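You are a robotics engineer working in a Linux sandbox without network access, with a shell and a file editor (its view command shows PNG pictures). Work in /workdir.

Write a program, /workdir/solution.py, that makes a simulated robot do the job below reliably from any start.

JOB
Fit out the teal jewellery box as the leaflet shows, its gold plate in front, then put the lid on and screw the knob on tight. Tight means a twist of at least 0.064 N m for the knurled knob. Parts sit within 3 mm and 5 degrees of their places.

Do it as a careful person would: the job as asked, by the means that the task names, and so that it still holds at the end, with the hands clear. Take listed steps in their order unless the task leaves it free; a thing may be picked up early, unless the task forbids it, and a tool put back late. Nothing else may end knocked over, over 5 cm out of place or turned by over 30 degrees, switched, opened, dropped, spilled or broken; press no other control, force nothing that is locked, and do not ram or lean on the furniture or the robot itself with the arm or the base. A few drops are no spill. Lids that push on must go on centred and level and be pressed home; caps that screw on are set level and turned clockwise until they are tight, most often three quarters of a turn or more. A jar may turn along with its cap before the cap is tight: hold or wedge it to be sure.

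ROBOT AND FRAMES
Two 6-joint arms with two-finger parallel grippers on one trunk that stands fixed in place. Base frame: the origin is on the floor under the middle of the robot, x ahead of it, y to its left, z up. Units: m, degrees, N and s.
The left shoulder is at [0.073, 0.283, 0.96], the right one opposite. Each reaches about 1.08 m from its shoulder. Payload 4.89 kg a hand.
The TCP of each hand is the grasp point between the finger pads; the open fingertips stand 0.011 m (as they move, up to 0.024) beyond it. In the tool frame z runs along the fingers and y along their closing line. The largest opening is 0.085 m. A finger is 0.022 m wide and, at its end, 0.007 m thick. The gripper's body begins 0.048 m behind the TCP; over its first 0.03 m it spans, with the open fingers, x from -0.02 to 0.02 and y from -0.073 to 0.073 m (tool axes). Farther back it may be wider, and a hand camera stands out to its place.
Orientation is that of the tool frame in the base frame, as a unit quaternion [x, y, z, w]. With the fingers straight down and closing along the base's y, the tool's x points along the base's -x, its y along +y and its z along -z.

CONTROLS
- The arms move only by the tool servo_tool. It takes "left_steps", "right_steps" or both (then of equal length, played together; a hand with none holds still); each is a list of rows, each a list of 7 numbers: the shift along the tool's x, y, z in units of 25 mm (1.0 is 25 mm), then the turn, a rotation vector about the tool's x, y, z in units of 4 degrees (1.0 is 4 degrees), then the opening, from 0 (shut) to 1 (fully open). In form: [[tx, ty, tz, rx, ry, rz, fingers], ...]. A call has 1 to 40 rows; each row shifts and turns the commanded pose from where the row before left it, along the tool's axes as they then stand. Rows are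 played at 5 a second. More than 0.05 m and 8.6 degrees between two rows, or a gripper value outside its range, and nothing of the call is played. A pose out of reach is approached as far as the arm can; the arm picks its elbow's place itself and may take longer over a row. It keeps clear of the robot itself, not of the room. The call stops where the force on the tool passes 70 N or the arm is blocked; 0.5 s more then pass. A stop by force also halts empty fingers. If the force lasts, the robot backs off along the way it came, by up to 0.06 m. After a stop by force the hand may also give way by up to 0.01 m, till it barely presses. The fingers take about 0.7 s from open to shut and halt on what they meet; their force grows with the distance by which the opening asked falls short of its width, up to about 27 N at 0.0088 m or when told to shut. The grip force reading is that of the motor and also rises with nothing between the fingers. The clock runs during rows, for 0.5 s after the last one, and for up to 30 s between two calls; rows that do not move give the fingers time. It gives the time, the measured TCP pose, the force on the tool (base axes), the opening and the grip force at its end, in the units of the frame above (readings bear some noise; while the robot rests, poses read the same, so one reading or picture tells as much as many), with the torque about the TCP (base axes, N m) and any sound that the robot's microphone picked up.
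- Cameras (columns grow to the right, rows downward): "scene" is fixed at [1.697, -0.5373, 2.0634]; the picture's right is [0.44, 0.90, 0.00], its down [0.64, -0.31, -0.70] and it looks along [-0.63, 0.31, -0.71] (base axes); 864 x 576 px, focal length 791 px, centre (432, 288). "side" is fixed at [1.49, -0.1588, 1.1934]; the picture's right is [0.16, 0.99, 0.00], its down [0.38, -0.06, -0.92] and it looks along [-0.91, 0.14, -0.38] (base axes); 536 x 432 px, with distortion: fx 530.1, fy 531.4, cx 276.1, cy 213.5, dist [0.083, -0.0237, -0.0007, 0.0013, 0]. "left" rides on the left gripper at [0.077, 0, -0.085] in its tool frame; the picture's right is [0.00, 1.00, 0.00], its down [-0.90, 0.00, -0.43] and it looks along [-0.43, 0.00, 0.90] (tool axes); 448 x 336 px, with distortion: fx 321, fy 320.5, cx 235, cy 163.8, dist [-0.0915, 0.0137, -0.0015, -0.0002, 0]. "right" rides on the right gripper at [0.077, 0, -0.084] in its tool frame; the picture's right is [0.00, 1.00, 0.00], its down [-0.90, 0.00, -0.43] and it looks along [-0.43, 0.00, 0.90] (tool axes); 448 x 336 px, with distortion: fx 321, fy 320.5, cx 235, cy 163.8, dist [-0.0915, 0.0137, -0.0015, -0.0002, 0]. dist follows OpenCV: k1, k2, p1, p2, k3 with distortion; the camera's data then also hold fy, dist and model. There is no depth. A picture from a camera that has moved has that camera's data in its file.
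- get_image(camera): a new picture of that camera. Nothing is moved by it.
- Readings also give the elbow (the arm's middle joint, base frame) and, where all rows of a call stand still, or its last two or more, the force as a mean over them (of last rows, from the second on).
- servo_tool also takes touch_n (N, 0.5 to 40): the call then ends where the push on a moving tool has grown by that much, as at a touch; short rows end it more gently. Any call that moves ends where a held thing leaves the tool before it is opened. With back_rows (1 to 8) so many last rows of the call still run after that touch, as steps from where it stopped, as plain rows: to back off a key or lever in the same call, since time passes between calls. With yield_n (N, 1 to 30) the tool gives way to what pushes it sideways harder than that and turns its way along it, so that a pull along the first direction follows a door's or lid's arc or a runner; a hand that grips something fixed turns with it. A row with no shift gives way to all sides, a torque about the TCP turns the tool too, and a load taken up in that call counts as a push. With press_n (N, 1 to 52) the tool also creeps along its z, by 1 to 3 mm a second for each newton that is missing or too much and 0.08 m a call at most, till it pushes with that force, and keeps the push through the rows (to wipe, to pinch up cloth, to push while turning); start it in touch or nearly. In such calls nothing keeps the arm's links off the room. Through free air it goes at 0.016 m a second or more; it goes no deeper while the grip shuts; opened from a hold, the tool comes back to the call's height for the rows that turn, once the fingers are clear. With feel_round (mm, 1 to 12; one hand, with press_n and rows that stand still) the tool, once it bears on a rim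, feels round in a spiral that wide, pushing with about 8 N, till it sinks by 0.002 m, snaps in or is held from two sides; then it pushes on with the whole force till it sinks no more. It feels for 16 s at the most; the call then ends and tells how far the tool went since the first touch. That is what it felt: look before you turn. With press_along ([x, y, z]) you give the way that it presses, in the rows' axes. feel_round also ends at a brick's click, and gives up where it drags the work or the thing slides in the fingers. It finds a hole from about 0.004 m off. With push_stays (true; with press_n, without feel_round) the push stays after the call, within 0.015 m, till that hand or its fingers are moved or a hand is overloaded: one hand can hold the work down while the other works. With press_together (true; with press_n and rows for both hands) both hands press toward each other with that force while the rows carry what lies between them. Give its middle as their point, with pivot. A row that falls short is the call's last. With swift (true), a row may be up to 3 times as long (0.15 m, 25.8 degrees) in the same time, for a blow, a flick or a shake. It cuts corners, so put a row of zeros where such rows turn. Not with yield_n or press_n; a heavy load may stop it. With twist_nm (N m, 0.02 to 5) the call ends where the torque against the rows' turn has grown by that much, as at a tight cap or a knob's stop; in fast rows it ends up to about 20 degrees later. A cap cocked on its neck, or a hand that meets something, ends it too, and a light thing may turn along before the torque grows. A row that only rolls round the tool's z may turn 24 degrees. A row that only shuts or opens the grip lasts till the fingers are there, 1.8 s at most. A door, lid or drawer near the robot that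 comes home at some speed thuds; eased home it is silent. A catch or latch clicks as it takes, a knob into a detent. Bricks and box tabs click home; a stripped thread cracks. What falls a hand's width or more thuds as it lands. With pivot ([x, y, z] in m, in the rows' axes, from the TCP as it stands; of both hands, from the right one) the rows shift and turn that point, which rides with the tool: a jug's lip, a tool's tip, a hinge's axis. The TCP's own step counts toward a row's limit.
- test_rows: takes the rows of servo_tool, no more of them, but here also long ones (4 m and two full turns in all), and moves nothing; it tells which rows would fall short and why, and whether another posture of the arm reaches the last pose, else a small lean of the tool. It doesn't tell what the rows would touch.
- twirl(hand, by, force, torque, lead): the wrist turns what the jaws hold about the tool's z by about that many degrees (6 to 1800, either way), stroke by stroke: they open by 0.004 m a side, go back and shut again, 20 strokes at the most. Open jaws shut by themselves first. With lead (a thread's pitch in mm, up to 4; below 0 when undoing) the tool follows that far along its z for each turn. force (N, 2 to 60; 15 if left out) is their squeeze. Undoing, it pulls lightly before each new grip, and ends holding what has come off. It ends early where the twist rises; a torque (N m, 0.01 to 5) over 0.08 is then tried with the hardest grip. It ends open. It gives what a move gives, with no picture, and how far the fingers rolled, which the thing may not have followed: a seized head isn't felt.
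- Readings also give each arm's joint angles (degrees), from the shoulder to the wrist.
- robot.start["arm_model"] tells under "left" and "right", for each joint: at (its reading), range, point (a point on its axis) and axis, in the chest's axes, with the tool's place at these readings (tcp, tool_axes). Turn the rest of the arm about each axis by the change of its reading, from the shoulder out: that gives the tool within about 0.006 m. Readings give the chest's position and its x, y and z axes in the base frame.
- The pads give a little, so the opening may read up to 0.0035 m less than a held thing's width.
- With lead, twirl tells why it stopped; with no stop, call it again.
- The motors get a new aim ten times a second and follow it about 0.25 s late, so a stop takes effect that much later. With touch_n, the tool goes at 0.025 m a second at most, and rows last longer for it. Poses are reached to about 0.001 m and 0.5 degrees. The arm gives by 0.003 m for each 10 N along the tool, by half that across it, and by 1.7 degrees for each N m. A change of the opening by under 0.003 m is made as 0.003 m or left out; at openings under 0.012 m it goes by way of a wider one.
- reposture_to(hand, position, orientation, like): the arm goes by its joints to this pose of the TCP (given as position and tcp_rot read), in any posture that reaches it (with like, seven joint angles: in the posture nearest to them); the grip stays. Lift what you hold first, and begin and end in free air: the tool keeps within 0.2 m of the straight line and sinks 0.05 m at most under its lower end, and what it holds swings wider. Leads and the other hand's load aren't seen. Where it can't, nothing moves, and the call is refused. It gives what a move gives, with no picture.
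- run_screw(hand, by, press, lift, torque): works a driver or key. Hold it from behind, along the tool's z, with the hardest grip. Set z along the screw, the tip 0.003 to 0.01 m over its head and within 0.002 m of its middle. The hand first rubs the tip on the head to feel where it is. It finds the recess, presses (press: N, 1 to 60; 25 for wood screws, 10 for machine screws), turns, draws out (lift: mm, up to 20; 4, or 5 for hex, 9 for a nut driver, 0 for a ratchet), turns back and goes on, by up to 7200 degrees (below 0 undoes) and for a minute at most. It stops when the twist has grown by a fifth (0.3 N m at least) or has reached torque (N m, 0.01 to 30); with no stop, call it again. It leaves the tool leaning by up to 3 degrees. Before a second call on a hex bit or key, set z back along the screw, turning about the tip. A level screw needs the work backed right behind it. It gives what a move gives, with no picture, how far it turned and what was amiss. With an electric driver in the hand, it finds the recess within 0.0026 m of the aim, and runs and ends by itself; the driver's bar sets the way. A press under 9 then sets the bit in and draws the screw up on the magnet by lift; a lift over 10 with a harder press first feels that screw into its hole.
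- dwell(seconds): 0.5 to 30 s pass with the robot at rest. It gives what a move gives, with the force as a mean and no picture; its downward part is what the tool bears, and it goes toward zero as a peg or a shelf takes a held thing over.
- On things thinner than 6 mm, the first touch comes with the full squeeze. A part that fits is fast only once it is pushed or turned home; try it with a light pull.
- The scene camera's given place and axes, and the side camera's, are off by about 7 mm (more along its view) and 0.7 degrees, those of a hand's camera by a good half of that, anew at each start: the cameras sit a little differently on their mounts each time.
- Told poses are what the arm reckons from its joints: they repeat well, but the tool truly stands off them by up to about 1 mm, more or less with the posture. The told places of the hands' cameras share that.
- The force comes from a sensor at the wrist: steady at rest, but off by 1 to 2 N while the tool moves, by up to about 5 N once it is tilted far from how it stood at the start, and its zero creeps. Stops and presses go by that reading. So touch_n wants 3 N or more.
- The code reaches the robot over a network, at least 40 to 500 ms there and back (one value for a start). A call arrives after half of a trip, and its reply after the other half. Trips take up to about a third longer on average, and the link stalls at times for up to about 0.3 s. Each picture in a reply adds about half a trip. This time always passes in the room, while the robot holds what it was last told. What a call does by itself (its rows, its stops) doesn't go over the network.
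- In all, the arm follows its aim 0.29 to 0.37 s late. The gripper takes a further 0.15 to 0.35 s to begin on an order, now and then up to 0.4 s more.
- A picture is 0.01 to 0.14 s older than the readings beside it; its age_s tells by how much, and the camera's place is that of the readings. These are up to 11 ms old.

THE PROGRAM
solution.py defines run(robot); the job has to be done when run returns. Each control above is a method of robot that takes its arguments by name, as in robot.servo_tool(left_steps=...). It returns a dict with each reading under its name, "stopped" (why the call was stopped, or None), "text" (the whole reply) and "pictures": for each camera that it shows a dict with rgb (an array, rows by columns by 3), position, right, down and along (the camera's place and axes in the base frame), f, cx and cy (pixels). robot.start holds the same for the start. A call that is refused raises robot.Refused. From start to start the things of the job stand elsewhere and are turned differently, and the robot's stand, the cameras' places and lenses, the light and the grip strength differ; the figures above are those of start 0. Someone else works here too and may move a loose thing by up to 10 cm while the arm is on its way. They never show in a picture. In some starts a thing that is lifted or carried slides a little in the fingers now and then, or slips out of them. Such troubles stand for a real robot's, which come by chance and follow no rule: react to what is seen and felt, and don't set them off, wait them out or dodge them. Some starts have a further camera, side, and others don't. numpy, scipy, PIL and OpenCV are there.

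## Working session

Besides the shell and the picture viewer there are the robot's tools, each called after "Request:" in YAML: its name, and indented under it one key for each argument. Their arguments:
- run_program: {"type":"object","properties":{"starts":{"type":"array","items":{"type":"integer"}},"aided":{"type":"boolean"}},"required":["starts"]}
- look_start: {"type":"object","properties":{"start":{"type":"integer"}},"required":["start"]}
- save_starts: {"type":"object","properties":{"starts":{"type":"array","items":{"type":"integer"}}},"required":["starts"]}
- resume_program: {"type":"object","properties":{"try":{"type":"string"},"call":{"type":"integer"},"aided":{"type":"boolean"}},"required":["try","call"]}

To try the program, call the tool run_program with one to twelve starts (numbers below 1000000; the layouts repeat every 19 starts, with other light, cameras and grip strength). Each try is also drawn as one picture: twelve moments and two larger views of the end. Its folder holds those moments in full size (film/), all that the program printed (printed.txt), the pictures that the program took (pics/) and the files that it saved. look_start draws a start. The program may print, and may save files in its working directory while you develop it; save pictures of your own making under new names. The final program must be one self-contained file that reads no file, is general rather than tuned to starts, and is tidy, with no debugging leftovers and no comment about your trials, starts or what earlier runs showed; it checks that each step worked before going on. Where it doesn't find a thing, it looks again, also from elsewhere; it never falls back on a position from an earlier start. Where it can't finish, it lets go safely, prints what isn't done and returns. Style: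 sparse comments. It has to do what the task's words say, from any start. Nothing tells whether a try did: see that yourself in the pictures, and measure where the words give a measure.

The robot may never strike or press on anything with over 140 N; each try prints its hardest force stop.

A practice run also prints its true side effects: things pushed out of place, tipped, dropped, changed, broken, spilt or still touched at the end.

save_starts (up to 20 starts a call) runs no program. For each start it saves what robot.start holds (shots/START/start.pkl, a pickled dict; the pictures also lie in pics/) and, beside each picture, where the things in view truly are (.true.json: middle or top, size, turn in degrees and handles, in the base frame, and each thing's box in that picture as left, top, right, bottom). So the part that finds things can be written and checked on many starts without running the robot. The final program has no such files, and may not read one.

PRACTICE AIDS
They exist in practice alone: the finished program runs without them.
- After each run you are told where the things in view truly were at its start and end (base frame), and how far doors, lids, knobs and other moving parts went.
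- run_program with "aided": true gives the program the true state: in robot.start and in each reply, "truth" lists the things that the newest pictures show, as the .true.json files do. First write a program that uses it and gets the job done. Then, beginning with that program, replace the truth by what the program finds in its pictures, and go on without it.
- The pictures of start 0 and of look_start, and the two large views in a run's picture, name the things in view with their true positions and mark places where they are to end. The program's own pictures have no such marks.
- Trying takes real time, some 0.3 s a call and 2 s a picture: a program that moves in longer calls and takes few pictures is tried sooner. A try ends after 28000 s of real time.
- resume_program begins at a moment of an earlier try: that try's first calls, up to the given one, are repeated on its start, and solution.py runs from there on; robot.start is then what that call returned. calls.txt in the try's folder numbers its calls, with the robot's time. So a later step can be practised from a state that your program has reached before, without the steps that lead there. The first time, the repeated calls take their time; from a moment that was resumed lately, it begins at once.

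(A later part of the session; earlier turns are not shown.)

Request:
run_program:
  starts: [95,96,97,98,99,100,101,102,103,104,105,106]
  aided: false

```text
start 95: the program ran to its end; ended at 772 s after 316 calls; force stops 0; side effects: none; picture: runs/033_start95/film.png
truly, at the start (base frame, m): teal jewellery box middle [0.633, 0.068, 0.756], turned 1.0 degrees; long divider middle [0.421, 0.19, 0.761], turned 16.0 degrees; short divider middle [0.441, 0.119, 0.761], turned 16.0 degrees; short divider middle [0.431, 0.155, 0.761], turned 16.0 degrees; ring pad middle [0.369, -0.014, 0.758], turned 22.0 degrees; ring pad middle [0.923, -0.021, 0.758], turned -179.0 degrees; watch pillow middle [0.776, -0.076, 0.758], turned 130.0 degrees; earring pad middle [0.563, -0.103, 0.758], turned -163.0 degrees; teal box lid middle [0.926, 0.112, 0.763], turned 0.0 degrees; knurled knob middle [0.673, -0.081, 0.749], turned 37.0 degrees; leaflet middle [0.631, 0.36, 0.873], turned 4.0 degrees; divider rack middle [0.431, 0.155, 0.749], turned 16.0 degrees
truly, at the end (base frame, m): teal jewellery box middle [0.635, 0.066, 0.756], turned 0.0 degrees; long divider middle [0.635, 0.066, 0.758], turned 0.0 degrees; short divider middle [0.608, 0.066, 0.758], turned 90.0 degrees; short divider middle [0.663, 0.066, 0.758], turned 91.0 degrees; ring pad middle [0.58, 0.093, 0.763], turned 1.0 degrees; ring pad middle [0.579, 0.039, 0.763], turned -179.0 degrees; watch pillow middle [0.635, 0.039, 0.763], turned 1.0 degrees; earring pad middle [0.691, 0.095, 0.763], turned -180.0 degrees; teal box lid middle [0.635, 0.067, 0.781], turned 0.0 degrees; knurled knob middle [0.635, 0.067, 0.809], turned -17.0 degrees
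truly, parts that move: red gift tray left inner wall turns from 90 (shut) to 0 (open) degrees: 0 at the start, 0 to 0 on the way, 0 at the end; red gift tray left back ear turns from 90 (shut) to 0 (open) degrees: 0 at the start, 0 to 0 on the way, 0 at the end; red gift tray left outer wall turns from 90 (shut) to 0 (open) degrees: 0 at the start, 0 to 0 on the way, 0 at the end

start 96: the program ran to its end; ended at 683 s after 327 calls; force stops 0; side effects: none; picture: runs/033_start96/film.png
truly, at the start (base frame, m): teal jewellery box middle [0.6, 0.024, 0.756], turned -179.0 degrees; long divider middle [0.38, 0.167, 0.761], turned -13.0 degrees; short divider middle [0.364, 0.095, 0.761], turned -13.0 degrees; short divider middle [0.372, 0.131, 0.761], turned -13.0 degrees; ring pad middle [0.521, 0.15, 0.758], turned -18.0 degrees; ring pad middle [0.775, -0.09, 0.758], turned -114.0 degrees; watch pillow middle [0.859, -0.136, 0.758], turned 155.0 degrees; earring pad middle [0.404, 0.003, 0.758], turned 153.0 degrees; teal box lid middle [0.854, 0.079, 0.763], turned 9.0 degrees; knurled knob middle [0.698, -0.143, 0.749], turned -158.0 degrees; leaflet middle [0.655, 0.336, 0.873], turned -3.0 degrees; divider rack middle [0.372, 0.131, 0.749], turned -13.0 degrees
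truly, at the end (base frame, m): teal jewellery box middle [0.6, 0.023, 0.756], turned -179.0 degrees; long divider middle [0.6, 0.023, 0.758], turned -179.0 degrees; short divider middle [0.628, 0.024, 0.758], turned -89.0 degrees; short divider middle [0.572, 0.023, 0.758], turned -89.0 degrees; ring pad middle [0.656, -0.003, 0.763], turned 1.0 degrees; ring pad middle [0.656, 0.052, 0.763], turned -179.0 degrees; watch pillow middle [0.6, 0.052, 0.763], turned 0.0 degrees; earring pad middle [0.545, -0.005, 0.763], turned -179.0 degrees; teal box lid middle [0.601, 0.023, 0.781], turned 1.0 degrees; knurled knob middle [0.601, 0.023, 0.809], turned 116.0 degrees
truly, parts that move: red gift tray left inner wall turns from 90 (shut) to 0 (open) degrees: 0 at the start, 0 to 0 on the way, 0 at the end; red gift tray left wall top turns from 90 (shut) to 0 (open) degrees: 0 at the start, 0 to 0 on the way, 0 at the end

start 97: the program ran to its end; ended at 750 s after 357 calls; force stops 0; side effects: none; picture: runs/033_start97/film.png
truly, at the start (base frame, m): teal jewellery box middle [0.631, 0.049, 0.756], turned -2.0 degrees; long divider middle [0.376, 0.15, 0.761], turned 0.0 degrees; short divider middle [0.376, 0.076, 0.761], turned 0.0 degrees; short divider middle [0.376, 0.113, 0.761], turned 0.0 degrees; ring pad middle [0.474, -0.024, 0.758], turned 66.0 degrees; ring pad middle [0.961, -0.102, 0.758], turned 76.0 degrees; watch pillow middle [0.801, -0.092, 0.758], turned -131.0 degrees; earring pad middle [0.39, -0.143, 0.758], turned -154.0 degrees; teal box lid middle [0.864, 0.094, 0.763], turned 2.0 degrees; knurled knob middle [0.662, -0.076, 0.749], turned 101.0 degrees; leaflet middle [0.549, 0.315, 0.873], turned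 -9.0 degrees; divider rack middle [0.376, 0.113, 0.749], turned 0.0 degrees
truly, at the end (base frame, m): teal jewellery box middle [0.631, 0.049, 0.756], turned -2.0 degrees; long divider middle [0.631, 0.049, 0.758], turned -2.0 degrees; short divider middle [0.603, 0.05, 0.758], turned -93.0 degrees; short divider middle [0.659, 0.048, 0.758], turned -92.0 degrees; ring pad middle [0.576, 0.079, 0.763], turned -2.0 degrees; ring pad middle [0.574, 0.024, 0.763], turned 177.0 degrees; watch pillow middle [0.63, 0.021, 0.763], turned 177.0 degrees; earring pad middle [0.688, 0.075, 0.763], turned 177.0 degrees; teal box lid middle [0.631, 0.048, 0.781], turned -2.0 degrees; knurled knob middle [0.631, 0.048, 0.809], turned 78.0 degrees
truly, parts that move: red gift tray left inner wall turns from 90 (shut) to 0 (open) degrees: 0 at the start, 0 to 0 on the way, 0 at the end; red gift tray left front ear turns from 90 (shut) to 0 (open) degrees: 0 at the start, 0 to 0 on the way, 0 at the end; red gift tray left outer wall turns from 90 (shut) to 0 (open) degrees: 0 at the start, 0 to 0 on the way, 0 at the end

start 98: the program ran to its end; ended at 725 s after 309 calls; force stops 0; side effects: none; picture: runs/033_start98/film.png
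truly, at the start (base frame, m): teal jewellery box middle [0.614, 0.106, 0.756], turned 7.0 degrees; long divider middle [0.401, 0.205, 0.761], turned -29.0 degrees; short divider middle [0.365, 0.141, 0.761], turned -29.0 degrees; short divider middle [0.383, 0.173, 0.761], turned -29.0 degrees; ring pad middle [0.376, -0.095, 0.758], turned -76.0 degrees; ring pad middle [0.947, -0.041, 0.758], turned 103.0 degrees; watch pillow middle [0.78, -0.118, 0.758], turned 100.0 degrees; earring pad middle [0.686, -0.108, 0.758], turned 44.0 degrees; teal box lid middle [0.87, 0.153, 0.763], turned 158.0 degrees; knurled knob middle [0.655, -0.036, 0.749], turned 45.0 degrees; leaflet middle [0.614, 0.395, 0.873], turned 0.0 degrees; divider rack middle [0.383, 0.173, 0.749], turned -29.0 degrees
truly, at the end (base frame, m): teal jewellery box middle [0.615, 0.105, 0.756], turned 7.0 degrees; long divider middle [0.614, 0.106, 0.758], turned -173.0 degrees; short divider middle [0.586, 0.102, 0.758], turned -83.0 degrees; short divider middle [0.642, 0.109, 0.758], turned -83.0 degrees; ring pad middle [0.556, 0.126, 0.763], turned 7.0 degrees; ring pad middle [0.563, 0.071, 0.763], turned -173.0 degrees; watch pillow middle [0.617, 0.078, 0.763], turned 7.0 degrees; earring pad middle [0.666, 0.139, 0.763], turned 6.0 degrees; teal box lid middle [0.614, 0.106, 0.781], turned -173.0 degrees; knurled knob middle [0.614, 0.106, 0.809], turned 24.0 degrees
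truly, parts that move: red gift tray left inner wall turns from 90 (shut) to 0 (open) degrees: 0 at the start, 0 to 0 on the way, 0 at the end; red gift tray left wall top turns from 90 (shut) to 0 (open) degrees: 0 at the start, 0 to 0 on the way, 0 at the end; red gift tray left front ear turns from 90 (shut) to 0 (open) degrees: 0 at the start, 0 to 0 on the way, 0 at the end; red gift tray left outer wall turns from 90 (shut) to 0 (open) degrees: 0 at the start, 0 to 0 on the way, 0 at the end

start 99: the program ran to its end; ended at 713 s after 335 calls; force stops 0; side effects: none; picture: runs/033_start99/film.png
truly, at the start (base frame, m): teal jewellery box middle [0.648, 0.017, 0.756], turned -91.0 degrees; long divider middle [0.41, 0.083, 0.761], turned 23.0 degrees; short divider middle [0.439, 0.015, 0.761], turned 23.0 degrees; short divider middle [0.424, 0.049, 0.761], turned 23.0 degrees; ring pad middle [0.515, -0.207, 0.758], turned 23.0 degrees; ring pad middle [0.82, -0.206, 0.758], turned 145.0 degrees; watch pillow middle [0.907, -0.112, 0.758], turned -27.0 degrees; earring pad middle [0.708, -0.193, 0.758], turned -106.0 degrees; teal box lid middle [0.825, 0.034, 0.763], turned -87.0 degrees; knurled knob middle [0.798, -0.102, 0.749], turned 100.0 degrees; leaflet middle [0.67, 0.306, 0.873], turned 0.0 degrees; divider rack middle [0.424, 0.049, 0.749], turned 23.0 degrees
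truly, at the end (base frame, m): teal jewellery box middle [0.646, 0.017, 0.756], turned -91.0 degrees; long divider middle [0.647, 0.018, 0.758], turned 89.0 degrees; short divider middle [0.647, 0.045, 0.758], turned -1.0 degrees; short divider middle [0.646, -0.01, 0.758], turned -1.0 degrees; ring pad middle [0.619, 0.074, 0.763], turned 89.0 degrees; ring pad middle [0.675, 0.072, 0.763], turned 89.0 degrees; watch pillow middle [0.62, 0.019, 0.763], turned -91.0 degrees; earring pad middle [0.674, -0.038, 0.763], turned -91.0 degrees; teal box lid middle [0.646, 0.017, 0.781], turned -91.0 degrees; knurled knob middle [0.646, 0.017, 0.809], turned 6.0 degrees
truly, parts that move: red gift tray left inner wall turns from 90 (shut) to 0 (open) degrees: 0 at the start, 0 to 0 on the way, 0 at the end; red gift tray left wall top turns from 90 (shut) to 0 (open) degrees: 0 at the start, 0 to 0 on the way, 0 at the end

start 100: the program ran to its end; ended at 680 s after 305 calls; force stops 0; side effects: none; picture: runs/033_start100/film.png
truly, at the start (base frame, m): teal jewellery box middle [0.602, 0.058, 0.756], turned 78.0 degrees; long divider middle [0.409, 0.236, 0.761], turned 9.0 degrees; short divider middle [0.42, 0.163, 0.761], turned 9.0 degrees; short divider middle [0.414, 0.199, 0.761], turned 9.0 degrees; ring pad middle [0.664, -0.118, 0.758], turned -105.0 degrees; ring pad middle [0.931, -0.104, 0.758], turned -107.0 degrees; watch pillow middle [0.628, 0.214, 0.758], turned 167.0 degrees; earring pad middle [0.427, 0.057, 0.758], turned 121.0 degrees; teal box lid middle [0.867, 0.082, 0.763], turned -165.0 degrees; knurled knob middle [0.757, -0.085, 0.749], turned 55.0 degrees; leaflet middle [0.707, 0.39, 0.873],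 turned 3.0 degrees; divider rack middle [0.414, 0.199, 0.749], turned 9.0 degrees
truly, at the end (base frame, m): teal jewellery box middle [0.604, 0.056, 0.756], turned 78.0 degrees; long divider middle [0.603, 0.056, 0.758], turned 78.0 degrees; short divider middle [0.598, 0.029, 0.758], turned 168.0 degrees; short divider middle [0.609, 0.084, 0.758], turned 168.0 degrees; ring pad middle [0.565, 0.008, 0.763], turned -102.0 degrees; ring pad middle [0.62, -0.004, 0.763], turned -102.0 degrees; watch pillow middle [0.631, 0.049, 0.763], turned 78.0 degrees; earring pad middle [0.588, 0.116, 0.763], turned 78.0 degrees; teal box lid middle [0.604, 0.056, 0.781], turned -102.0 degrees; knurled knob middle [0.604, 0.056, 0.809], turned -4.0 degrees
truly, parts that move: red gift tray left inner wall turns from 90 (shut) to 0 (open) degrees: 0 at the start, 0 to 0 on the way, 0 at the end

start 101: the program ran to its end; ended at 763 s after 336 calls; force stops 0; side effects: none; picture: runs/033_start101/film.png
truly, at the start (base frame, m): teal jewellery box middle [0.625, 0.001, 0.756], turned 8.0 degrees; long divider middle [0.36, 0.058, 0.761], turned -12.0 degrees; short divider middle [0.344, -0.015, 0.761], turned -12.0 degrees; short divider middle [0.352, 0.021, 0.761], turned -12.0 degrees; ring pad middle [0.476, 0.131, 0.758], turned -60.0 degrees; ring pad middle [0.892, -0.154, 0.758], turned 52.0 degrees; watch pillow middle [0.982, -0.096, 0.758], turned 71.0 degrees; earring pad middle [0.677, -0.124, 0.758], turned -162.0 degrees; teal box lid middle [0.88, 0.05, 0.763], turned -21.0 degrees; knurled knob middle [0.761, -0.089, 0.749], turned -123.0 degrees; leaflet middle [0.643, 0.343, 0.873], turned -5.0 degrees; divider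 rack middle [0.352, 0.021, 0.749], turned -12.0 degrees
truly, at the end (base frame, m): teal jewellery box middle [0.624, -0.001, 0.756], turned 8.0 degrees; long divider middle [0.624, -0.001, 0.758], turned -172.0 degrees; short divider middle [0.596, -0.004, 0.758], turned -82.0 degrees; short divider middle [0.651, 0.003, 0.758], turned -82.0 degrees; ring pad middle [0.566, 0.019, 0.763], turned 8.0 degrees; ring pad middle [0.573, -0.036, 0.763], turned 8.0 degrees; watch pillow middle [0.628, -0.028, 0.763], turned 9.0 degrees; earring pad middle [0.675, 0.034, 0.763], turned -172.0 degrees; teal box lid middle [0.625, -0.001, 0.781], turned -172.0 degrees; knurled knob middle [0.625, -0.001, 0.809], turned 170.0 degrees
truly, parts that move: red gift tray left inner wall turns from 90 (shut) to 0 (open) degrees: 0 at the start, 0 to 0 on the way, 0 at the end; red gift tray left wall top turns from 90 (shut) to 0 (open) degrees: 0 at the start, 0 to 0 on the way, 0 at the end; red gift tray left outer wall turns from 90 (shut) to 0 (open) degrees: 0 at the start, 0 to 0 on the way, 0 at the end; red gift tray left back ear turns from 90 (shut) to 0 (open) degrees: 0 at the start, 0 to 0 on the way, 0 at the end

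start 102: the program ran to its end; ended at 731 s after 332 calls; force stops 0; side effects: none; picture: runs/033_start102/film.png
truly, at the start (base frame, m): teal jewellery box middle [0.666, 0.125, 0.756], turned 110.0 degrees; long divider middle [0.442, 0.197, 0.761], turned 9.0 degrees; short divider middle [0.453, 0.124, 0.761], turned 9.0 degrees; short divider middle [0.447, 0.161, 0.761], turned 9.0 degrees; ring pad middle [0.417, -0.09, 0.758], turned 159.0 degrees; ring pad middle [0.925, -0.059, 0.758], turned 161.0 degrees; watch pillow middle [0.757, -0.038, 0.758], turned 16.0 degrees; earring pad middle [0.535, -0.089, 0.758], turned 103.0 degrees; teal box lid middle [0.939, 0.085, 0.763], turned -20.0 degrees; knurled knob middle [0.788, -0.101, 0.749], turned -145.0 degrees; leaflet middle [0.736, 0.393, 0.873], turned -2.0 degrees; divider rack middle [0.447, 0.161, 0.749], turned 9.0 degrees
truly, at the end (base frame, m): teal jewellery box middle [0.666, 0.124, 0.756], turned 109.0 degrees; long divider middle [0.666, 0.124, 0.758], turned 109.0 degrees; short divider middle [0.676, 0.098, 0.758], turned 18.0 degrees; short divider middle [0.657, 0.151, 0.758], turned 22.0 degrees; ring pad middle [0.657, 0.063, 0.763], turned 109.0 degrees; ring pad middle [0.71, 0.08, 0.763], turned 109.0 degrees; watch pillow middle [0.692, 0.132, 0.763], turned 108.0 degrees; earring pad middle [0.622, 0.166, 0.763], turned 110.0 degrees; teal box lid middle [0.666, 0.124, 0.781], turned -71.0 degrees; knurled knob middle [0.666, 0.124, 0.809], turned 150.0 degrees
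truly, parts that move: red gift tray left inner wall turns from 90 (shut) to 0 (open) degrees: 0 at the start, 0 to 0 on the way, 0 at the end; red gift tray left wall top turns from 90 (shut) to 0 (open) degrees: 0 at the start, 0 to 0 on the way, 0 at the end; red gift tray left outer wall turns from 90 (shut) to 0 (open) degrees: 0 at the start, 0 to 0 on the way, 0 at the end

start 103: the program ran to its end; ended at 686 s after 323 calls; force stops 0; side effects: none; picture: runs/033_start103/film.png
truly, at the start (base frame, m): teal jewellery box middle [0.668, 0.023, 0.756], turned 3.0 degrees; long divider middle [0.47, -0.037, 0.761], turned -18.0 degrees; short divider middle [0.448, -0.108, 0.761], turned -18.0 degrees; short divider middle [0.459, -0.073, 0.761], turned -18.0 degrees; ring pad middle [0.354, 0.049, 0.758], turned 116.0 degrees; ring pad middle [0.689, -0.115, 0.758], turned 60.0 degrees; watch pillow middle [0.905, -0.126, 0.758], turned -126.0 degrees; earring pad middle [0.515, -0.201, 0.758], turned 162.0 degrees; teal box lid middle [0.915, 0.061, 0.763], turned -180.0 degrees; knurled knob middle [0.831, -0.05, 0.749], turned -39.0 degrees; leaflet middle [0.623, 0.243, 0.873], turned 1.0 degrees; divider rack middle [0.459, -0.073, 0.749], turned -18.0 degrees
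truly, at the end (base frame, m): teal jewellery box middle [0.669, 0.022, 0.756], turned 3.0 degrees; long divider middle [0.669, 0.022, 0.758], turned -177.0 degrees; short divider middle [0.641, 0.021, 0.758], turned -87.0 degrees; short divider middle [0.697, 0.024, 0.758], turned -86.0 degrees; ring pad middle [0.612, 0.047, 0.763], turned -177.0 degrees; ring pad middle [0.615, -0.009, 0.763], turned 3.0 degrees; watch pillow middle [0.671, -0.006, 0.763], turned -177.0 degrees; earring pad middle [0.723, 0.053, 0.763], turned -177.0 degrees; teal box lid middle [0.669, 0.022, 0.781], turned -177.0 degrees; knurled knob middle [0.669, 0.022, 0.809], turned -105.0 degrees
truly, parts that move: red gift tray left inner wall turns from 90 (shut) to 0 (open) degrees: 0 at the start, 0 to 0 on the way, 0 at the end

start 104: the program ran to its end; ended at 619 s after 313 calls; force stops 0; side effects: none; picture: runs/033_start104/film.png
truly, at the start (base frame, m): teal jewellery box middle [0.674, 0.151, 0.756], turned 7.0 degrees; long divider middle [0.439, 0.189, 0.761], turned -15.0 degrees; short divider middle [0.42, 0.117, 0.761], turned -15.0 degrees; short divider middle [0.43, 0.153, 0.761], turned -15.0 degrees; ring pad middle [0.431, 0.276, 0.758], turned -136.0 degrees; ring pad middle [0.814, -0.025, 0.758], turned 85.0 degrees; watch pillow middle [1.005, -0.033, 0.758], turned 7.0 degrees; earring pad middle [0.525, -0.024, 0.758], turned -52.0 degrees; teal box lid middle [0.911, 0.127, 0.763], turned -17.0 degrees; knurled knob middle [0.647, -0.065, 0.749], turned 105.0 degrees; leaflet middle [0.612, 0.454, 0.873], turned 2.0 degrees
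truly, at the end (base frame, m): teal jewellery box middle [0.673, 0.15, 0.756], turned 7.0 degrees; long divider middle [0.673, 0.15, 0.758], turned -173.0 degrees; short divider middle [0.646, 0.147, 0.758], turned -83.0 degrees; short divider middle [0.701, 0.154, 0.758], turned -82.0 degrees; ring pad middle [0.622, 0.116, 0.763], turned -173.0 degrees; ring pad middle [0.615, 0.171, 0.763], turned 7.0 degrees; watch pillow middle [0.676, 0.123, 0.763], turned 8.0 degrees; earring pad middle [0.725, 0.185, 0.763], turned -83.0 degrees; teal box lid middle [0.673, 0.15, 0.781], turned 8.0 degrees; knurled knob middle [0.673, 0.15, 0.809], turned 52.0 degrees
truly, parts that move: red gift tray left inner wall turns from 90 (shut) to 0 (open) degrees: 0 at the start, 0 to 0 on the way, 0 at the end; red gift tray left front ear turns from 90 (shut) to 0 (open) degrees: 0 at the start, 0 to 0 on the way, 0 at the end; red gift tray left wall top turns from 90 (shut) to 0 (open) degrees: 0 at the start, 0 to 0 on the way, 0 at the end; red gift tray left outer wall turns from 90 (shut) to 0 (open) degrees: 0 at the start, 0 to 0 on the way, 0 at the end; red gift tray left back ear turns from 90 (shut) to 0 (open) degrees: 0 at the start, 0 to 0 on the way, 0 at the end

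start 105: the program ran to its end; ended at 627 s after 313 calls; force stops 0; side effects: none; picture: runs/033_start105/film.png
truly, at the start (base frame, m): teal jewellery box middle [0.628, 0.073, 0.756], turned -164.0 degrees; long divider middle [0.385, 0.156, 0.761], turned 6.0 degrees; short divider middle [0.393, 0.083, 0.761], turned 6.0 degrees; short divider middle [0.389, 0.119, 0.761], turned 6.0 degrees; ring pad middle [0.402, -0.082, 0.758], turned 93.0 degrees; ring pad middle [0.628, -0.13, 0.758], turned 154.0 degrees; watch pillow middle [0.871, -0.097, 0.758], turned -140.0 degrees; earring pad middle [0.49, -0.074, 0.758], turned -109.0 degrees; teal box lid middle [0.896, 0.064, 0.763], turned -20.0 degrees; knurled knob middle [0.622, -0.061, 0.749], turned 111.0 degrees; leaflet middle [0.733, 0.323, 0.873], turned 11.0 degrees; divider rack middle [0.389, 0.119, 0.749], turned 6.0 degrees
truly, at the end (base frame, m): teal jewellery box middle [0.627, 0.072, 0.756], turned -164.0 degrees; long divider middle [0.627, 0.072, 0.758], turned 16.0 degrees; short divider middle [0.654, 0.079, 0.758], turned 106.0 degrees; short divider middle [0.601, 0.064, 0.758], turned 106.0 degrees; ring pad middle [0.688, 0.061, 0.763], turned -163.0 degrees; ring pad middle [0.672, 0.113, 0.763], turned -164.0 degrees; watch pillow middle [0.62, 0.098, 0.763], turned -164.0 degrees; earring pad middle [0.581, 0.029, 0.763], turned -74.0 degrees; teal box lid middle [0.627, 0.071, 0.781], turned -164.0 degrees; knurled knob middle [0.627, 0.071, 0.809], turned 48.0 degrees
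truly, parts that move: red gift tray left inner wall turns from 90 (shut) to 0 (open) degrees: 0 at the start, 0 to 0 on the way, 0 at the end; red gift tray left wall top turns from 90 (shut) to 0 (open) degrees: 0 at the start, 0 to 0 on the way, 0 at the end; red gift tray left front ear turns from 90 (shut) to 0 (open) degrees: 0 at the start, 0 to 0 on the way, 0 at the end; red gift tray left back ear turns from 90 (shut) to 0 (open) degrees: 0 at the start, 0 to 0 on the way, 0 at the end; red gift tray left outer wall turns from 90 (shut) to 0 (open) degrees: 0 at the start, 0 to 0 on the way, 0 at the end

start 106: the program ran to its end; ended at 701 s after 322 calls; force stops 0; side effects: none; picture: runs/033_start106/film.png
truly, at the start (base frame, m): teal jewellery box middle [0.62, 0.015, 0.756], turned 4.0 degrees; long divider middle [0.366, 0.144, 0.761], turned 10.0 degrees; short divider middle [0.38, 0.072, 0.761], turned 10.0 degrees; short divider middle [0.373, 0.108, 0.761], turned 10.0 degrees; ring pad middle [0.378, -0.058, 0.758], turned -166.0 degrees; ring pad middle [0.868, 0.103, 0.758], turned -45.0 degrees; watch pillow middle [1.015, -0.08, 0.758], turned 94.0 degrees; earring pad middle [0.473, -0.07, 0.758], turned -27.0 degrees; teal box lid middle [0.805, -0.047, 0.763], turned -88.0 degrees; knurled knob middle [0.7, -0.128, 0.749], turned 141.0 degrees; leaflet middle [0.722, 0.348, 0.873], turned -5.0 degrees; divider rack middle [0.373, 0.108, 0.749], turned 10.0 degrees
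truly, at the end (base frame, m): teal jewellery box middle [0.62, 0.014, 0.756], turned 3.0 degrees; long divider middle [0.62, 0.014, 0.758], turned 3.0 degrees; short divider middle [0.592, 0.013, 0.758], turned 93.0 degrees; short divider middle [0.648, 0.016, 0.758], turned 94.0 degrees; ring pad middle [0.563, 0.039, 0.763], turned -177.0 degrees; ring pad middle [0.566, -0.016, 0.763], turned 3.0 degrees; watch pillow middle [0.621, -0.014, 0.763], turned 4.0 degrees; earring pad middle [0.674, 0.044, 0.763], turned 3.0 degrees; teal box lid middle [0.621, 0.014, 0.781], turned -176.0 degrees; knurled knob middle [0.621, 0.014, 0.809], turned 70.0 degrees
truly, parts that move: red gift tray left inner wall turns from 90 (shut) to 0 (open) degrees: 0 at the start, 0 to 0 on the way, 0 at the end; red gift tray left wall top turns from 90 (shut) to 0 (open) degrees: 0 at the start, 0 to 0 on the way, 0 at the end; red gift tray left back ear turns from 90 (shut) to 0 (open) degrees: 0 at the start, 0 to 0 on the way, 0 at the end; red gift tray left front ear turns from 90 (shut) to 0 (open) degrees: 0 at the start, 0 to 0 on the way, 0 at the end; red gift tray left outer wall turns from 90 (shut) to 0 (open) degrees: 0 at the start, 0 to 0 on the way, 0 at the end
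```

```bash
cd /workdir && cat > tmp/r033.txt <<'E'
95: teal jewellery box middle [0.635, 0.066, 0.756], turned 0.0 degrees; long divider middle [0.635, 0.066, 0.758], turned 0.0 degrees; short divider middle [0.608, 0.066, 0.758], turned 90.0 degrees; short divider middle [0.663, 0.066, 0.758], turned 91.0 degrees; ring pad middle [0.58, 0.093, 0.763], turned 1.0 degrees; ring pad middle [0.579, 0.039, 0.763], turned -179.0 degrees; watch pillow middle [0.635, 0.039, 0.763], turned 1.0 degrees; earring pad middle [0.691, 0.095, 0.763], turned -180.0 degrees; teal box lid middle [0.635, 0.067, 0.781], turned 0.0 degrees; knurled knob middle [0.635, 0.067, 0.809], turned -17.0 degrees
96: teal jewellery box middle [0.6, 0.023, 0.756], turned -179.0 degrees; long divider middle [0.6, 0.023, 0.758], turned -179.0 degrees; short divider middle [0.628, 0.024, 0.758], turned -89.0 degrees; short divider middle [0.572, 0.023, 0.758], turned -89.0 degrees; ring pad middle [0.656, -0.003, 0.763], turned 1.0 degrees; ring pad middle [0.656, 0.052, 0.763], turned -179.0 degrees; watch pillow middle [0.6, 0.052, 0.763], turned 0.0 degrees; earring pad middle [0.545, -0.005, 0.763], turned -179.0 degrees; teal box lid middle [0.601, 0.023, 0.781], turned 1.0 degrees; knurled knob middle [0.601, 0.023, 0.809], turned 116.0 degrees
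97: teal jewellery box middle [0.631, 0.049, 0.756], turned -2.0 degrees; long divider middle [0.631, 0.049, 0.758], turned -2.0 degrees; short divider middle [0.603, 0.05, 0.758], turned -93.0 degrees; short divider middle [0.659, 0.048, 0.758], turned -92.0 degrees; ring pad middle [0.576, 0.079, 0.763], turned -2.0 degrees; ring pad middle [0.574, 0.024, 0.763], turned 177.0 degrees; watch pillow middle [0.63, 0.021, 0.763], turned 177.0 degrees; earring pad middle [0.688, 0.075, 0.763], turned 177.0 degrees; teal box lid middle [0.631, 0.048, 0.781], turned -2.0 degrees; knurled knob middle [0.631, 0.048, 0.809], turned 78.0 degrees
98: teal jewellery box middle [0.615, 0.105, 0.756], turned 7.0 degrees; long divider middle [0.614, 0.106, 0.758], turned -173.0 degrees; short divider middle [0.586, 0.102, 0.758], turned -83.0 degrees; short divider middle [0.642, 0.109, 0.758], turned -83.0 degrees; ring pad middle [0.556, 0.126, 0.763], turned 7.0 degrees; ring pad middle [0.563, 0.071, 0.763], turned -173.0 degrees; watch pillow middle [0.617, 0.078, 0.763], turned 7.0 degrees; earring pad middle [0.666, 0.139, 0.763], turned 6.0 degrees; teal box lid middle [0.614, 0.106, 0.781], turned -173.0 degrees; knurled knob middle [0.614, 0.106, 0.809], turned 24.0 degrees
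99: teal jewellery box middle [0.646, 0.017, 0.756], turned -91.0 degrees; long divider middle [0.647, 0.018, 0.758], turned 89.0 degrees; short divider middle [0.647, 0.045, 0.758], turned -1.0 degrees; short divider middle [0.646, -0.01, 0.758], turned -1.0 degrees; ring pad middle [0.619, 0.074, 0.763], turned 89.0 degrees; ring pad middle [0.675, 0.072, 0.763], turned 89.0 degrees; watch pillow middle [0.62, 0.019, 0.763], turned -91.0 degrees; earring pad middle [0.674, -0.038, 0.763], turned -91.0 degrees; teal box lid middle [0.646, 0.017, 0.781], turned -91.0 degrees; knurled knob middle [0.646, 0.017, 0.809], turned 6.0 degrees
100: teal jewellery box middle [0.604, 0.056, 0.756], turned 78.0 degrees; long divider middle [0.603, 0.056, 0.758], turned 78.0 degrees; short divider middle [0.598, 0.029, 0.758], turned 168.0 degrees; short divider middle [0.609, 0.084, 0.758], turned 168.0 degrees; ring pad middle [0.565, 0.008, 0.763], turned -102.0 degrees; ring pad middle [0.62, -0.004, 0.763], turned -102.0 degrees; watch pillow middle [0.631, 0.049, 0.763], turned 78.0 degrees; earring pad middle [0.588, 0.116, 0.763], turned 78.0 degrees; teal box lid middle [0.604, 0.056, 0.781], turned -102.0 degrees; knurled knob middle [0.604, 0.056, 0.809], turned -4.0 degrees
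101: teal jewellery box middle [0.624, -0.001, 0.756], turned 8.0 degrees; long divider middle [0.624, -0.001, 0.758], turned -172.0 degrees; short divider middle [0.596, -0.004, 0.758], turned -82.0 degrees; short divider middle [0.651, 0.003, 0.758], turned -82.0 degrees; ring pad middle [0.566, 0.019, 0.763], turned 8.0 degrees; ring pad middle [0.573, -0.036, 0.763], turned 8.0 degrees; watch pillow middle [0.628, -0.028, 0.763], turned 9.0 degrees; earring pad middle [0.675, 0.034, 0.763], turned -172.0 degrees; teal box lid middle [0.625, -0.001, 0.781], turned -172.0 degrees; knurled knob middle [0.625, -0.001, 0.809], turned 170.0 degrees
102: teal jewellery box middle [0.666, 0.124, 0.756], turned 109.0 degrees; long divider middle [0.666, 0.124, 0.758], turned 109.0 degrees; short divider middle [0.676, 0.098, 0.758], turned 18.0 degrees; short divider middle [0.657, 0.151, 0.758], turned 22.0 degrees; ring pad middle [0.657, 0.063, 0.763], turned 109.0 degrees; ring pad middle [0.71, 0.08, 0.763], turned 109.0 degrees; watch pillow middle [0.692, 0.132, 0.763], turned 108.0 degrees; earring pad middle [0.622, 0.166, 0.763], turned 110.0 degrees; teal box lid middle [0.666, 0.124, 0.781], turned -71.0 degrees; knurled knob middle [0.666, 0.124, 0.809], turned 150.0 degrees
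103: teal jewellery box middle [0.669, 0.022, 0.756], turned 3.0 degrees; long divider middle [0.669, 0.022, 0.758], turned -177.0 degrees; short divider middle [0.641, 0.021, 0.758], turned -87.0 degrees; short divider middle [0.697, 0.024, 0.758], turned -86.0 degrees; ring pad middle [0.612, 0.047, 0.763], turned -177.0 degrees; ring pad middle [0.615, -0.009, 0.763], turned 3.0 degrees; watch pillow middle [0.671, -0.006, 0.763], turned -177.0 degrees; earring pad middle [0.723, 0.053, 0.763], turned -177.0 degrees; teal box lid middle [0.669, 0.022, 0.781], turned -177.0 degrees; knurled knob middle [0.669, 0.022, 0.809], turned -105.0 degrees
104: teal jewellery box middle [0.673, 0.15, 0.756], turned 7.0 degrees; long divider middle [0.673, 0.15, 0.758], turned -173.0 degrees; short divider middle [0.646, 0.147, 0.758], turned -83.0 degrees; short divider middle [0.701, 0.154, 0.758], turned -82.0 degrees; ring pad middle [0.622, 0.116, 0.763], turned -173.0 degrees; ring pad middle [0.615, 0.171, 0.763], turned 7.0 degrees; watch pillow middle [0.676, 0.123, 0.763], turned 8.0 degrees; earring pad middle [0.725, 0.185, 0.763], turned -83.0 degrees; teal box lid middle [0.673, 0.15, 0.781], turned 8.0 degrees; knurled knob middle [0.673, 0.15, 0.809], turned 52.0 degrees
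105: teal jewellery box middle [0.627, 0.072, 0.756], turned -164.0 degrees; long divider middle [0.627, 0.072, 0.758], turned 16.0 degrees; short divider middle [0.654, 0.079, 0.758], turned 106.0 degrees; short divider middle [0.601, 0.064, 0.758], turned 106.0 degrees; ring pad middle [0.688, 0.061, 0.763], turned -163.0 degrees; ring pad middle [0.672, 0.113, 0.763], turned -164.0 degrees; watch pillow middle [0.62, 0.098, 0.763], turned -164.0 degrees; earring pad middle [0.581, 0.029, 0.763], turned -74.0 degrees; teal box lid middle [0.627, 0.071, 0.781], turned -164.0 degrees; knurled knob middle [0.627, 0.071, 0.809], turned 48.0 degrees
106: teal jewellery box middle [0.62, 0.014, 0.756], turned 3.0 degrees; long divider middle [0.62, 0.014, 0.758], turned 3.0 degrees; short divider middle [0.592, 0.013, 0.758], turned 93.0 degrees; short divider middle [0.648, 0.016, 0.758], turned 94.0 degrees; ring pad middle [0.563, 0.039, 0.763], turned -177.0 degrees; ring pad middle [0.566, -0.016, 0.763], turned 3.0 degrees; watch pillow middle [0.621, -0.014, 0.763], turned 4.0 degrees; earring pad middle [0.674, 0.044, 0.763], turned 3.0 degrees; teal box lid middle [0.621, 0.014, 0.781], turned -176.0 degrees; knurled knob middle [0.621, 0.014, 0.809], turned 70.0 degrees
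E
python3 tmp/ck.py tmp/r033.txt; wc -c runs/033_start*/printed.txt; ls runs/033_start95; tail -25 runs/033_start95/calls.txt | cut -c1-260
```

```text
95 OK  xy 1.3 z 0.5 yaw 1 n=9 
96 OK  xy 1.3 z 0.5 yaw 1 n=9 
97 OK  xy 1.0 z 0.5 yaw 1 n=9 
98 OK  xy 1.5 z 0.5 yaw 1 n=9 
99 OK  xy 2.3 z 0.5 yaw 0 n=9 
100 OK  xy 1.2 z 0.5 yaw 0 n=9 
101 OK  xy 1.0 z 0.5 yaw 1 n=9 
102 OK  xy 1.5 z 0.5 yaw 3 n=9 
103 OK  xy 0.6 z 0.5 yaw 1 n=9 
104 OK  xy 0.8 z 0.5 yaw 1 n=9 
105 OK  xy 1.2 z 0.5 yaw 1 n=9 
106 OK  xy 1.0 z 0.5 yaw 1 n=9 
0 runs/033_start100/printed.txt
0 runs/033_start101/printed.txt
0 runs/033_start102/printed.txt
0 runs/033_start103/printed.txt
0 runs/033_start104/printed.txt
0 runs/033_start105/printed.txt
0 runs/033_start106/printed.txt
0 runs/033_start95/printed.txt
0 runs/033_start96/printed.txt
0 runs/033_start97/printed.txt
0 runs/033_start98/printed.txt
0 runs/033_start99/printed.txt
0 total
calls.txt
film
film.png
pics
printed.txt
solution.py
292 716.7 s servo_tool
293 718.8 s servo_tool
294 721.0 s servo_tool
295 723.1 s servo_tool
296 725.2 s servo_tool
297 727.4 s servo_tool
298 729.5 s servo_tool
299 731.6 s servo_tool
300 733.7 s servo_tool
301 735.8 s servo_tool
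302 738.0 s servo_tool
303 740.1 s servo_tool
304 742.3 s servo_tool
305 743.6 s servo_tool
306 744.9 s servo_tool
307 747.4 s servo_tool
308 748.6 s servo_tool
309 750.0 s servo_tool
310 752.3 s servo_tool
311 754.2 s servo_tool
312 758.1 s servo_tool
313 759.6 s servo_tool
314 761.3 s servo_tool
315 765.9 s servo_tool
316 771.7 s servo_tool
```

View /workdir/runs/033_start102/film.png

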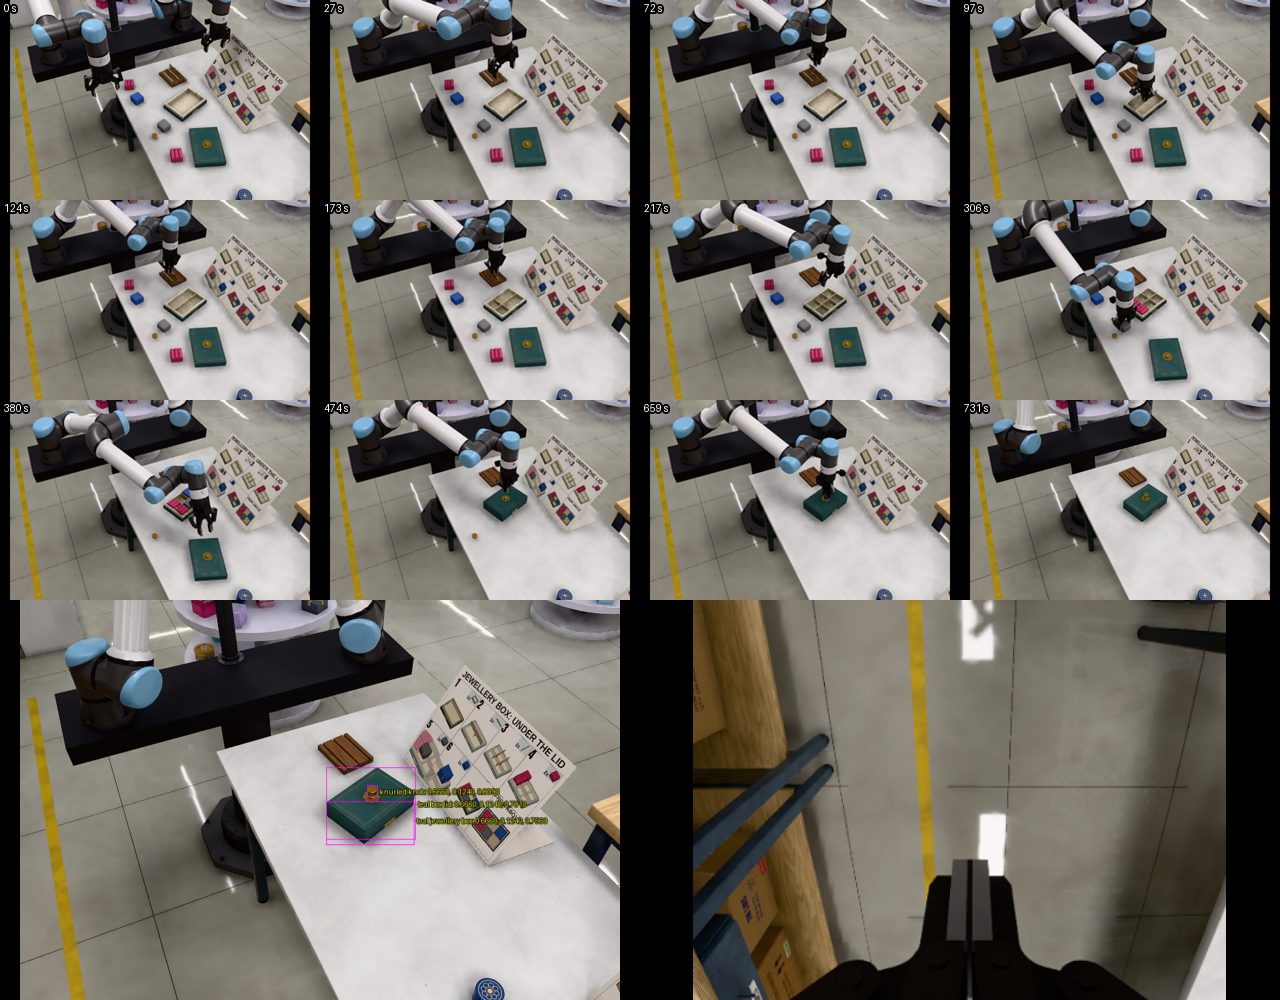

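```bash
cd /workdir && for d in runs/033_start*; do echo -n "$d pics $(grep -c get_image $d/calls.txt) : "; awk '/get_image/{printf "%d ", $1}' $d/calls.txt; echo; done; ls runs/033_start95/pics | head -8; head -5 runs/033_start95/calls.txt
```

```text
runs/033_start100 pics 41 : 4 6 8 10 12 14 16 18 20 22 24 30 32 38 43 57 59 65 70 84 86 92 97 111 113 119 130 132 138 149 151 157 168 170 176 187 189 195 206 208 214 
runs/033_start101 pics 52 : 4 6 8 10 12 14 16 18 20 22 24 30 32 38 43 57 59 65 70 84 86 92 97 111 113 119 130 132 135 137 139 141 143 145 148 150 152 154 156 162 173 175 181 192 194 200 215 217 223 234 236 242 
runs/033_start102 pics 52 : 4 6 8 10 12 14 16 18 20 22 24 30 32 38 43 57 59 65 70 84 86 92 97 111 113 119 130 132 138 149 151 157 168 170 176 187 189 192 194 196 198 200 202 205 207 209 211 213 219 230 232 238 
runs/033_start103 pics 48 : 4 6 8 10 12 14 16 18 20 22 24 30 32 38 43 57 59 65 70 84 86 92 97 111 113 119 130 132 138 149 151 154 156 158 160 162 164 166 172 183 185 191 202 204 210 221 223 229 
runs/033_start104 pics 41 : 4 6 8 10 12 14 16 18 20 22 24 30 32 38 43 57 59 65 70 84 86 92 97 111 113 119 130 132 138 149 151 157 168 170 176 187 189 195 206 208 214 
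runs/033_start105 pics 41 : 4 6 8 10 12 14 16 18 20 22 24 30 32 38 43 57 59 65 70 84 86 92 97 111 113 119 130 132 138 149 151 157 168 170 176 187 189 195 206 208 214 
runs/033_start106 pics 46 : 4 6 8 10 12 14 16 18 20 22 24 30 32 38 43 57 59 65 70 84 86 92 97 111 113 119 130 132 138 149 151 161 163 165 167 169 175 186 188 194 205 207 213 224 226 232 
runs/033_start95 pics 41 : 4 6 8 10 12 14 16 18 20 22 24 30 32 38 43 57 59 65 70 84 86 92 97 111 113 119 130 132 138 153 155 161 172 174 180 191 193 199 212 214 220 
runs/033_start96 pics 48 : 4 6 8 10 12 14 16 18 20 22 24 30 32 38 43 57 59 65 70 84 86 92 97 111 113 119 130 132 138 149 151 157 168 170 176 187 189 195 197 199 201 203 205 207 213 224 226 232 
runs/033_start97 pics 57 : 4 6 8 10 12 14 16 18 20 22 24 30 32 39 41 43 45 47 49 51 53 55 61 66 80 82 88 93 107 109 115 120 134 136 142 153 155 161 172 174 182 184 186 188 190 192 194 200 211 213 219 230 232 238 249 251 257 
runs/033_start98 pics 41 : 4 6 8 10 12 14 16 18 20 22 24 30 32 38 43 57 59 65 70 84 86 92 97 111 113 119 130 132 138 149 151 157 168 170 176 187 189 195 206 208 214 
runs/033_start99 pics 52 : 4 6 8 10 12 14 16 18 20 22 24 30 32 38 43 57 59 65 70 84 86 92 97 111 113 119 130 132 138 149 151 157 168 170 173 175 177 179 181 183 186 188 190 192 194 200 211 213 219 230 232 238 
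000_left.json
000_left.png
000_right.json
000_right.png
000_scene.json
000_scene.png
000_side.json
000_side.png
1 2.1 s servo_tool
2 7.5 s servo_tool
3 11.1 s servo_tool
4 11.6 s get_image
5 14.9 s servo_tool
```

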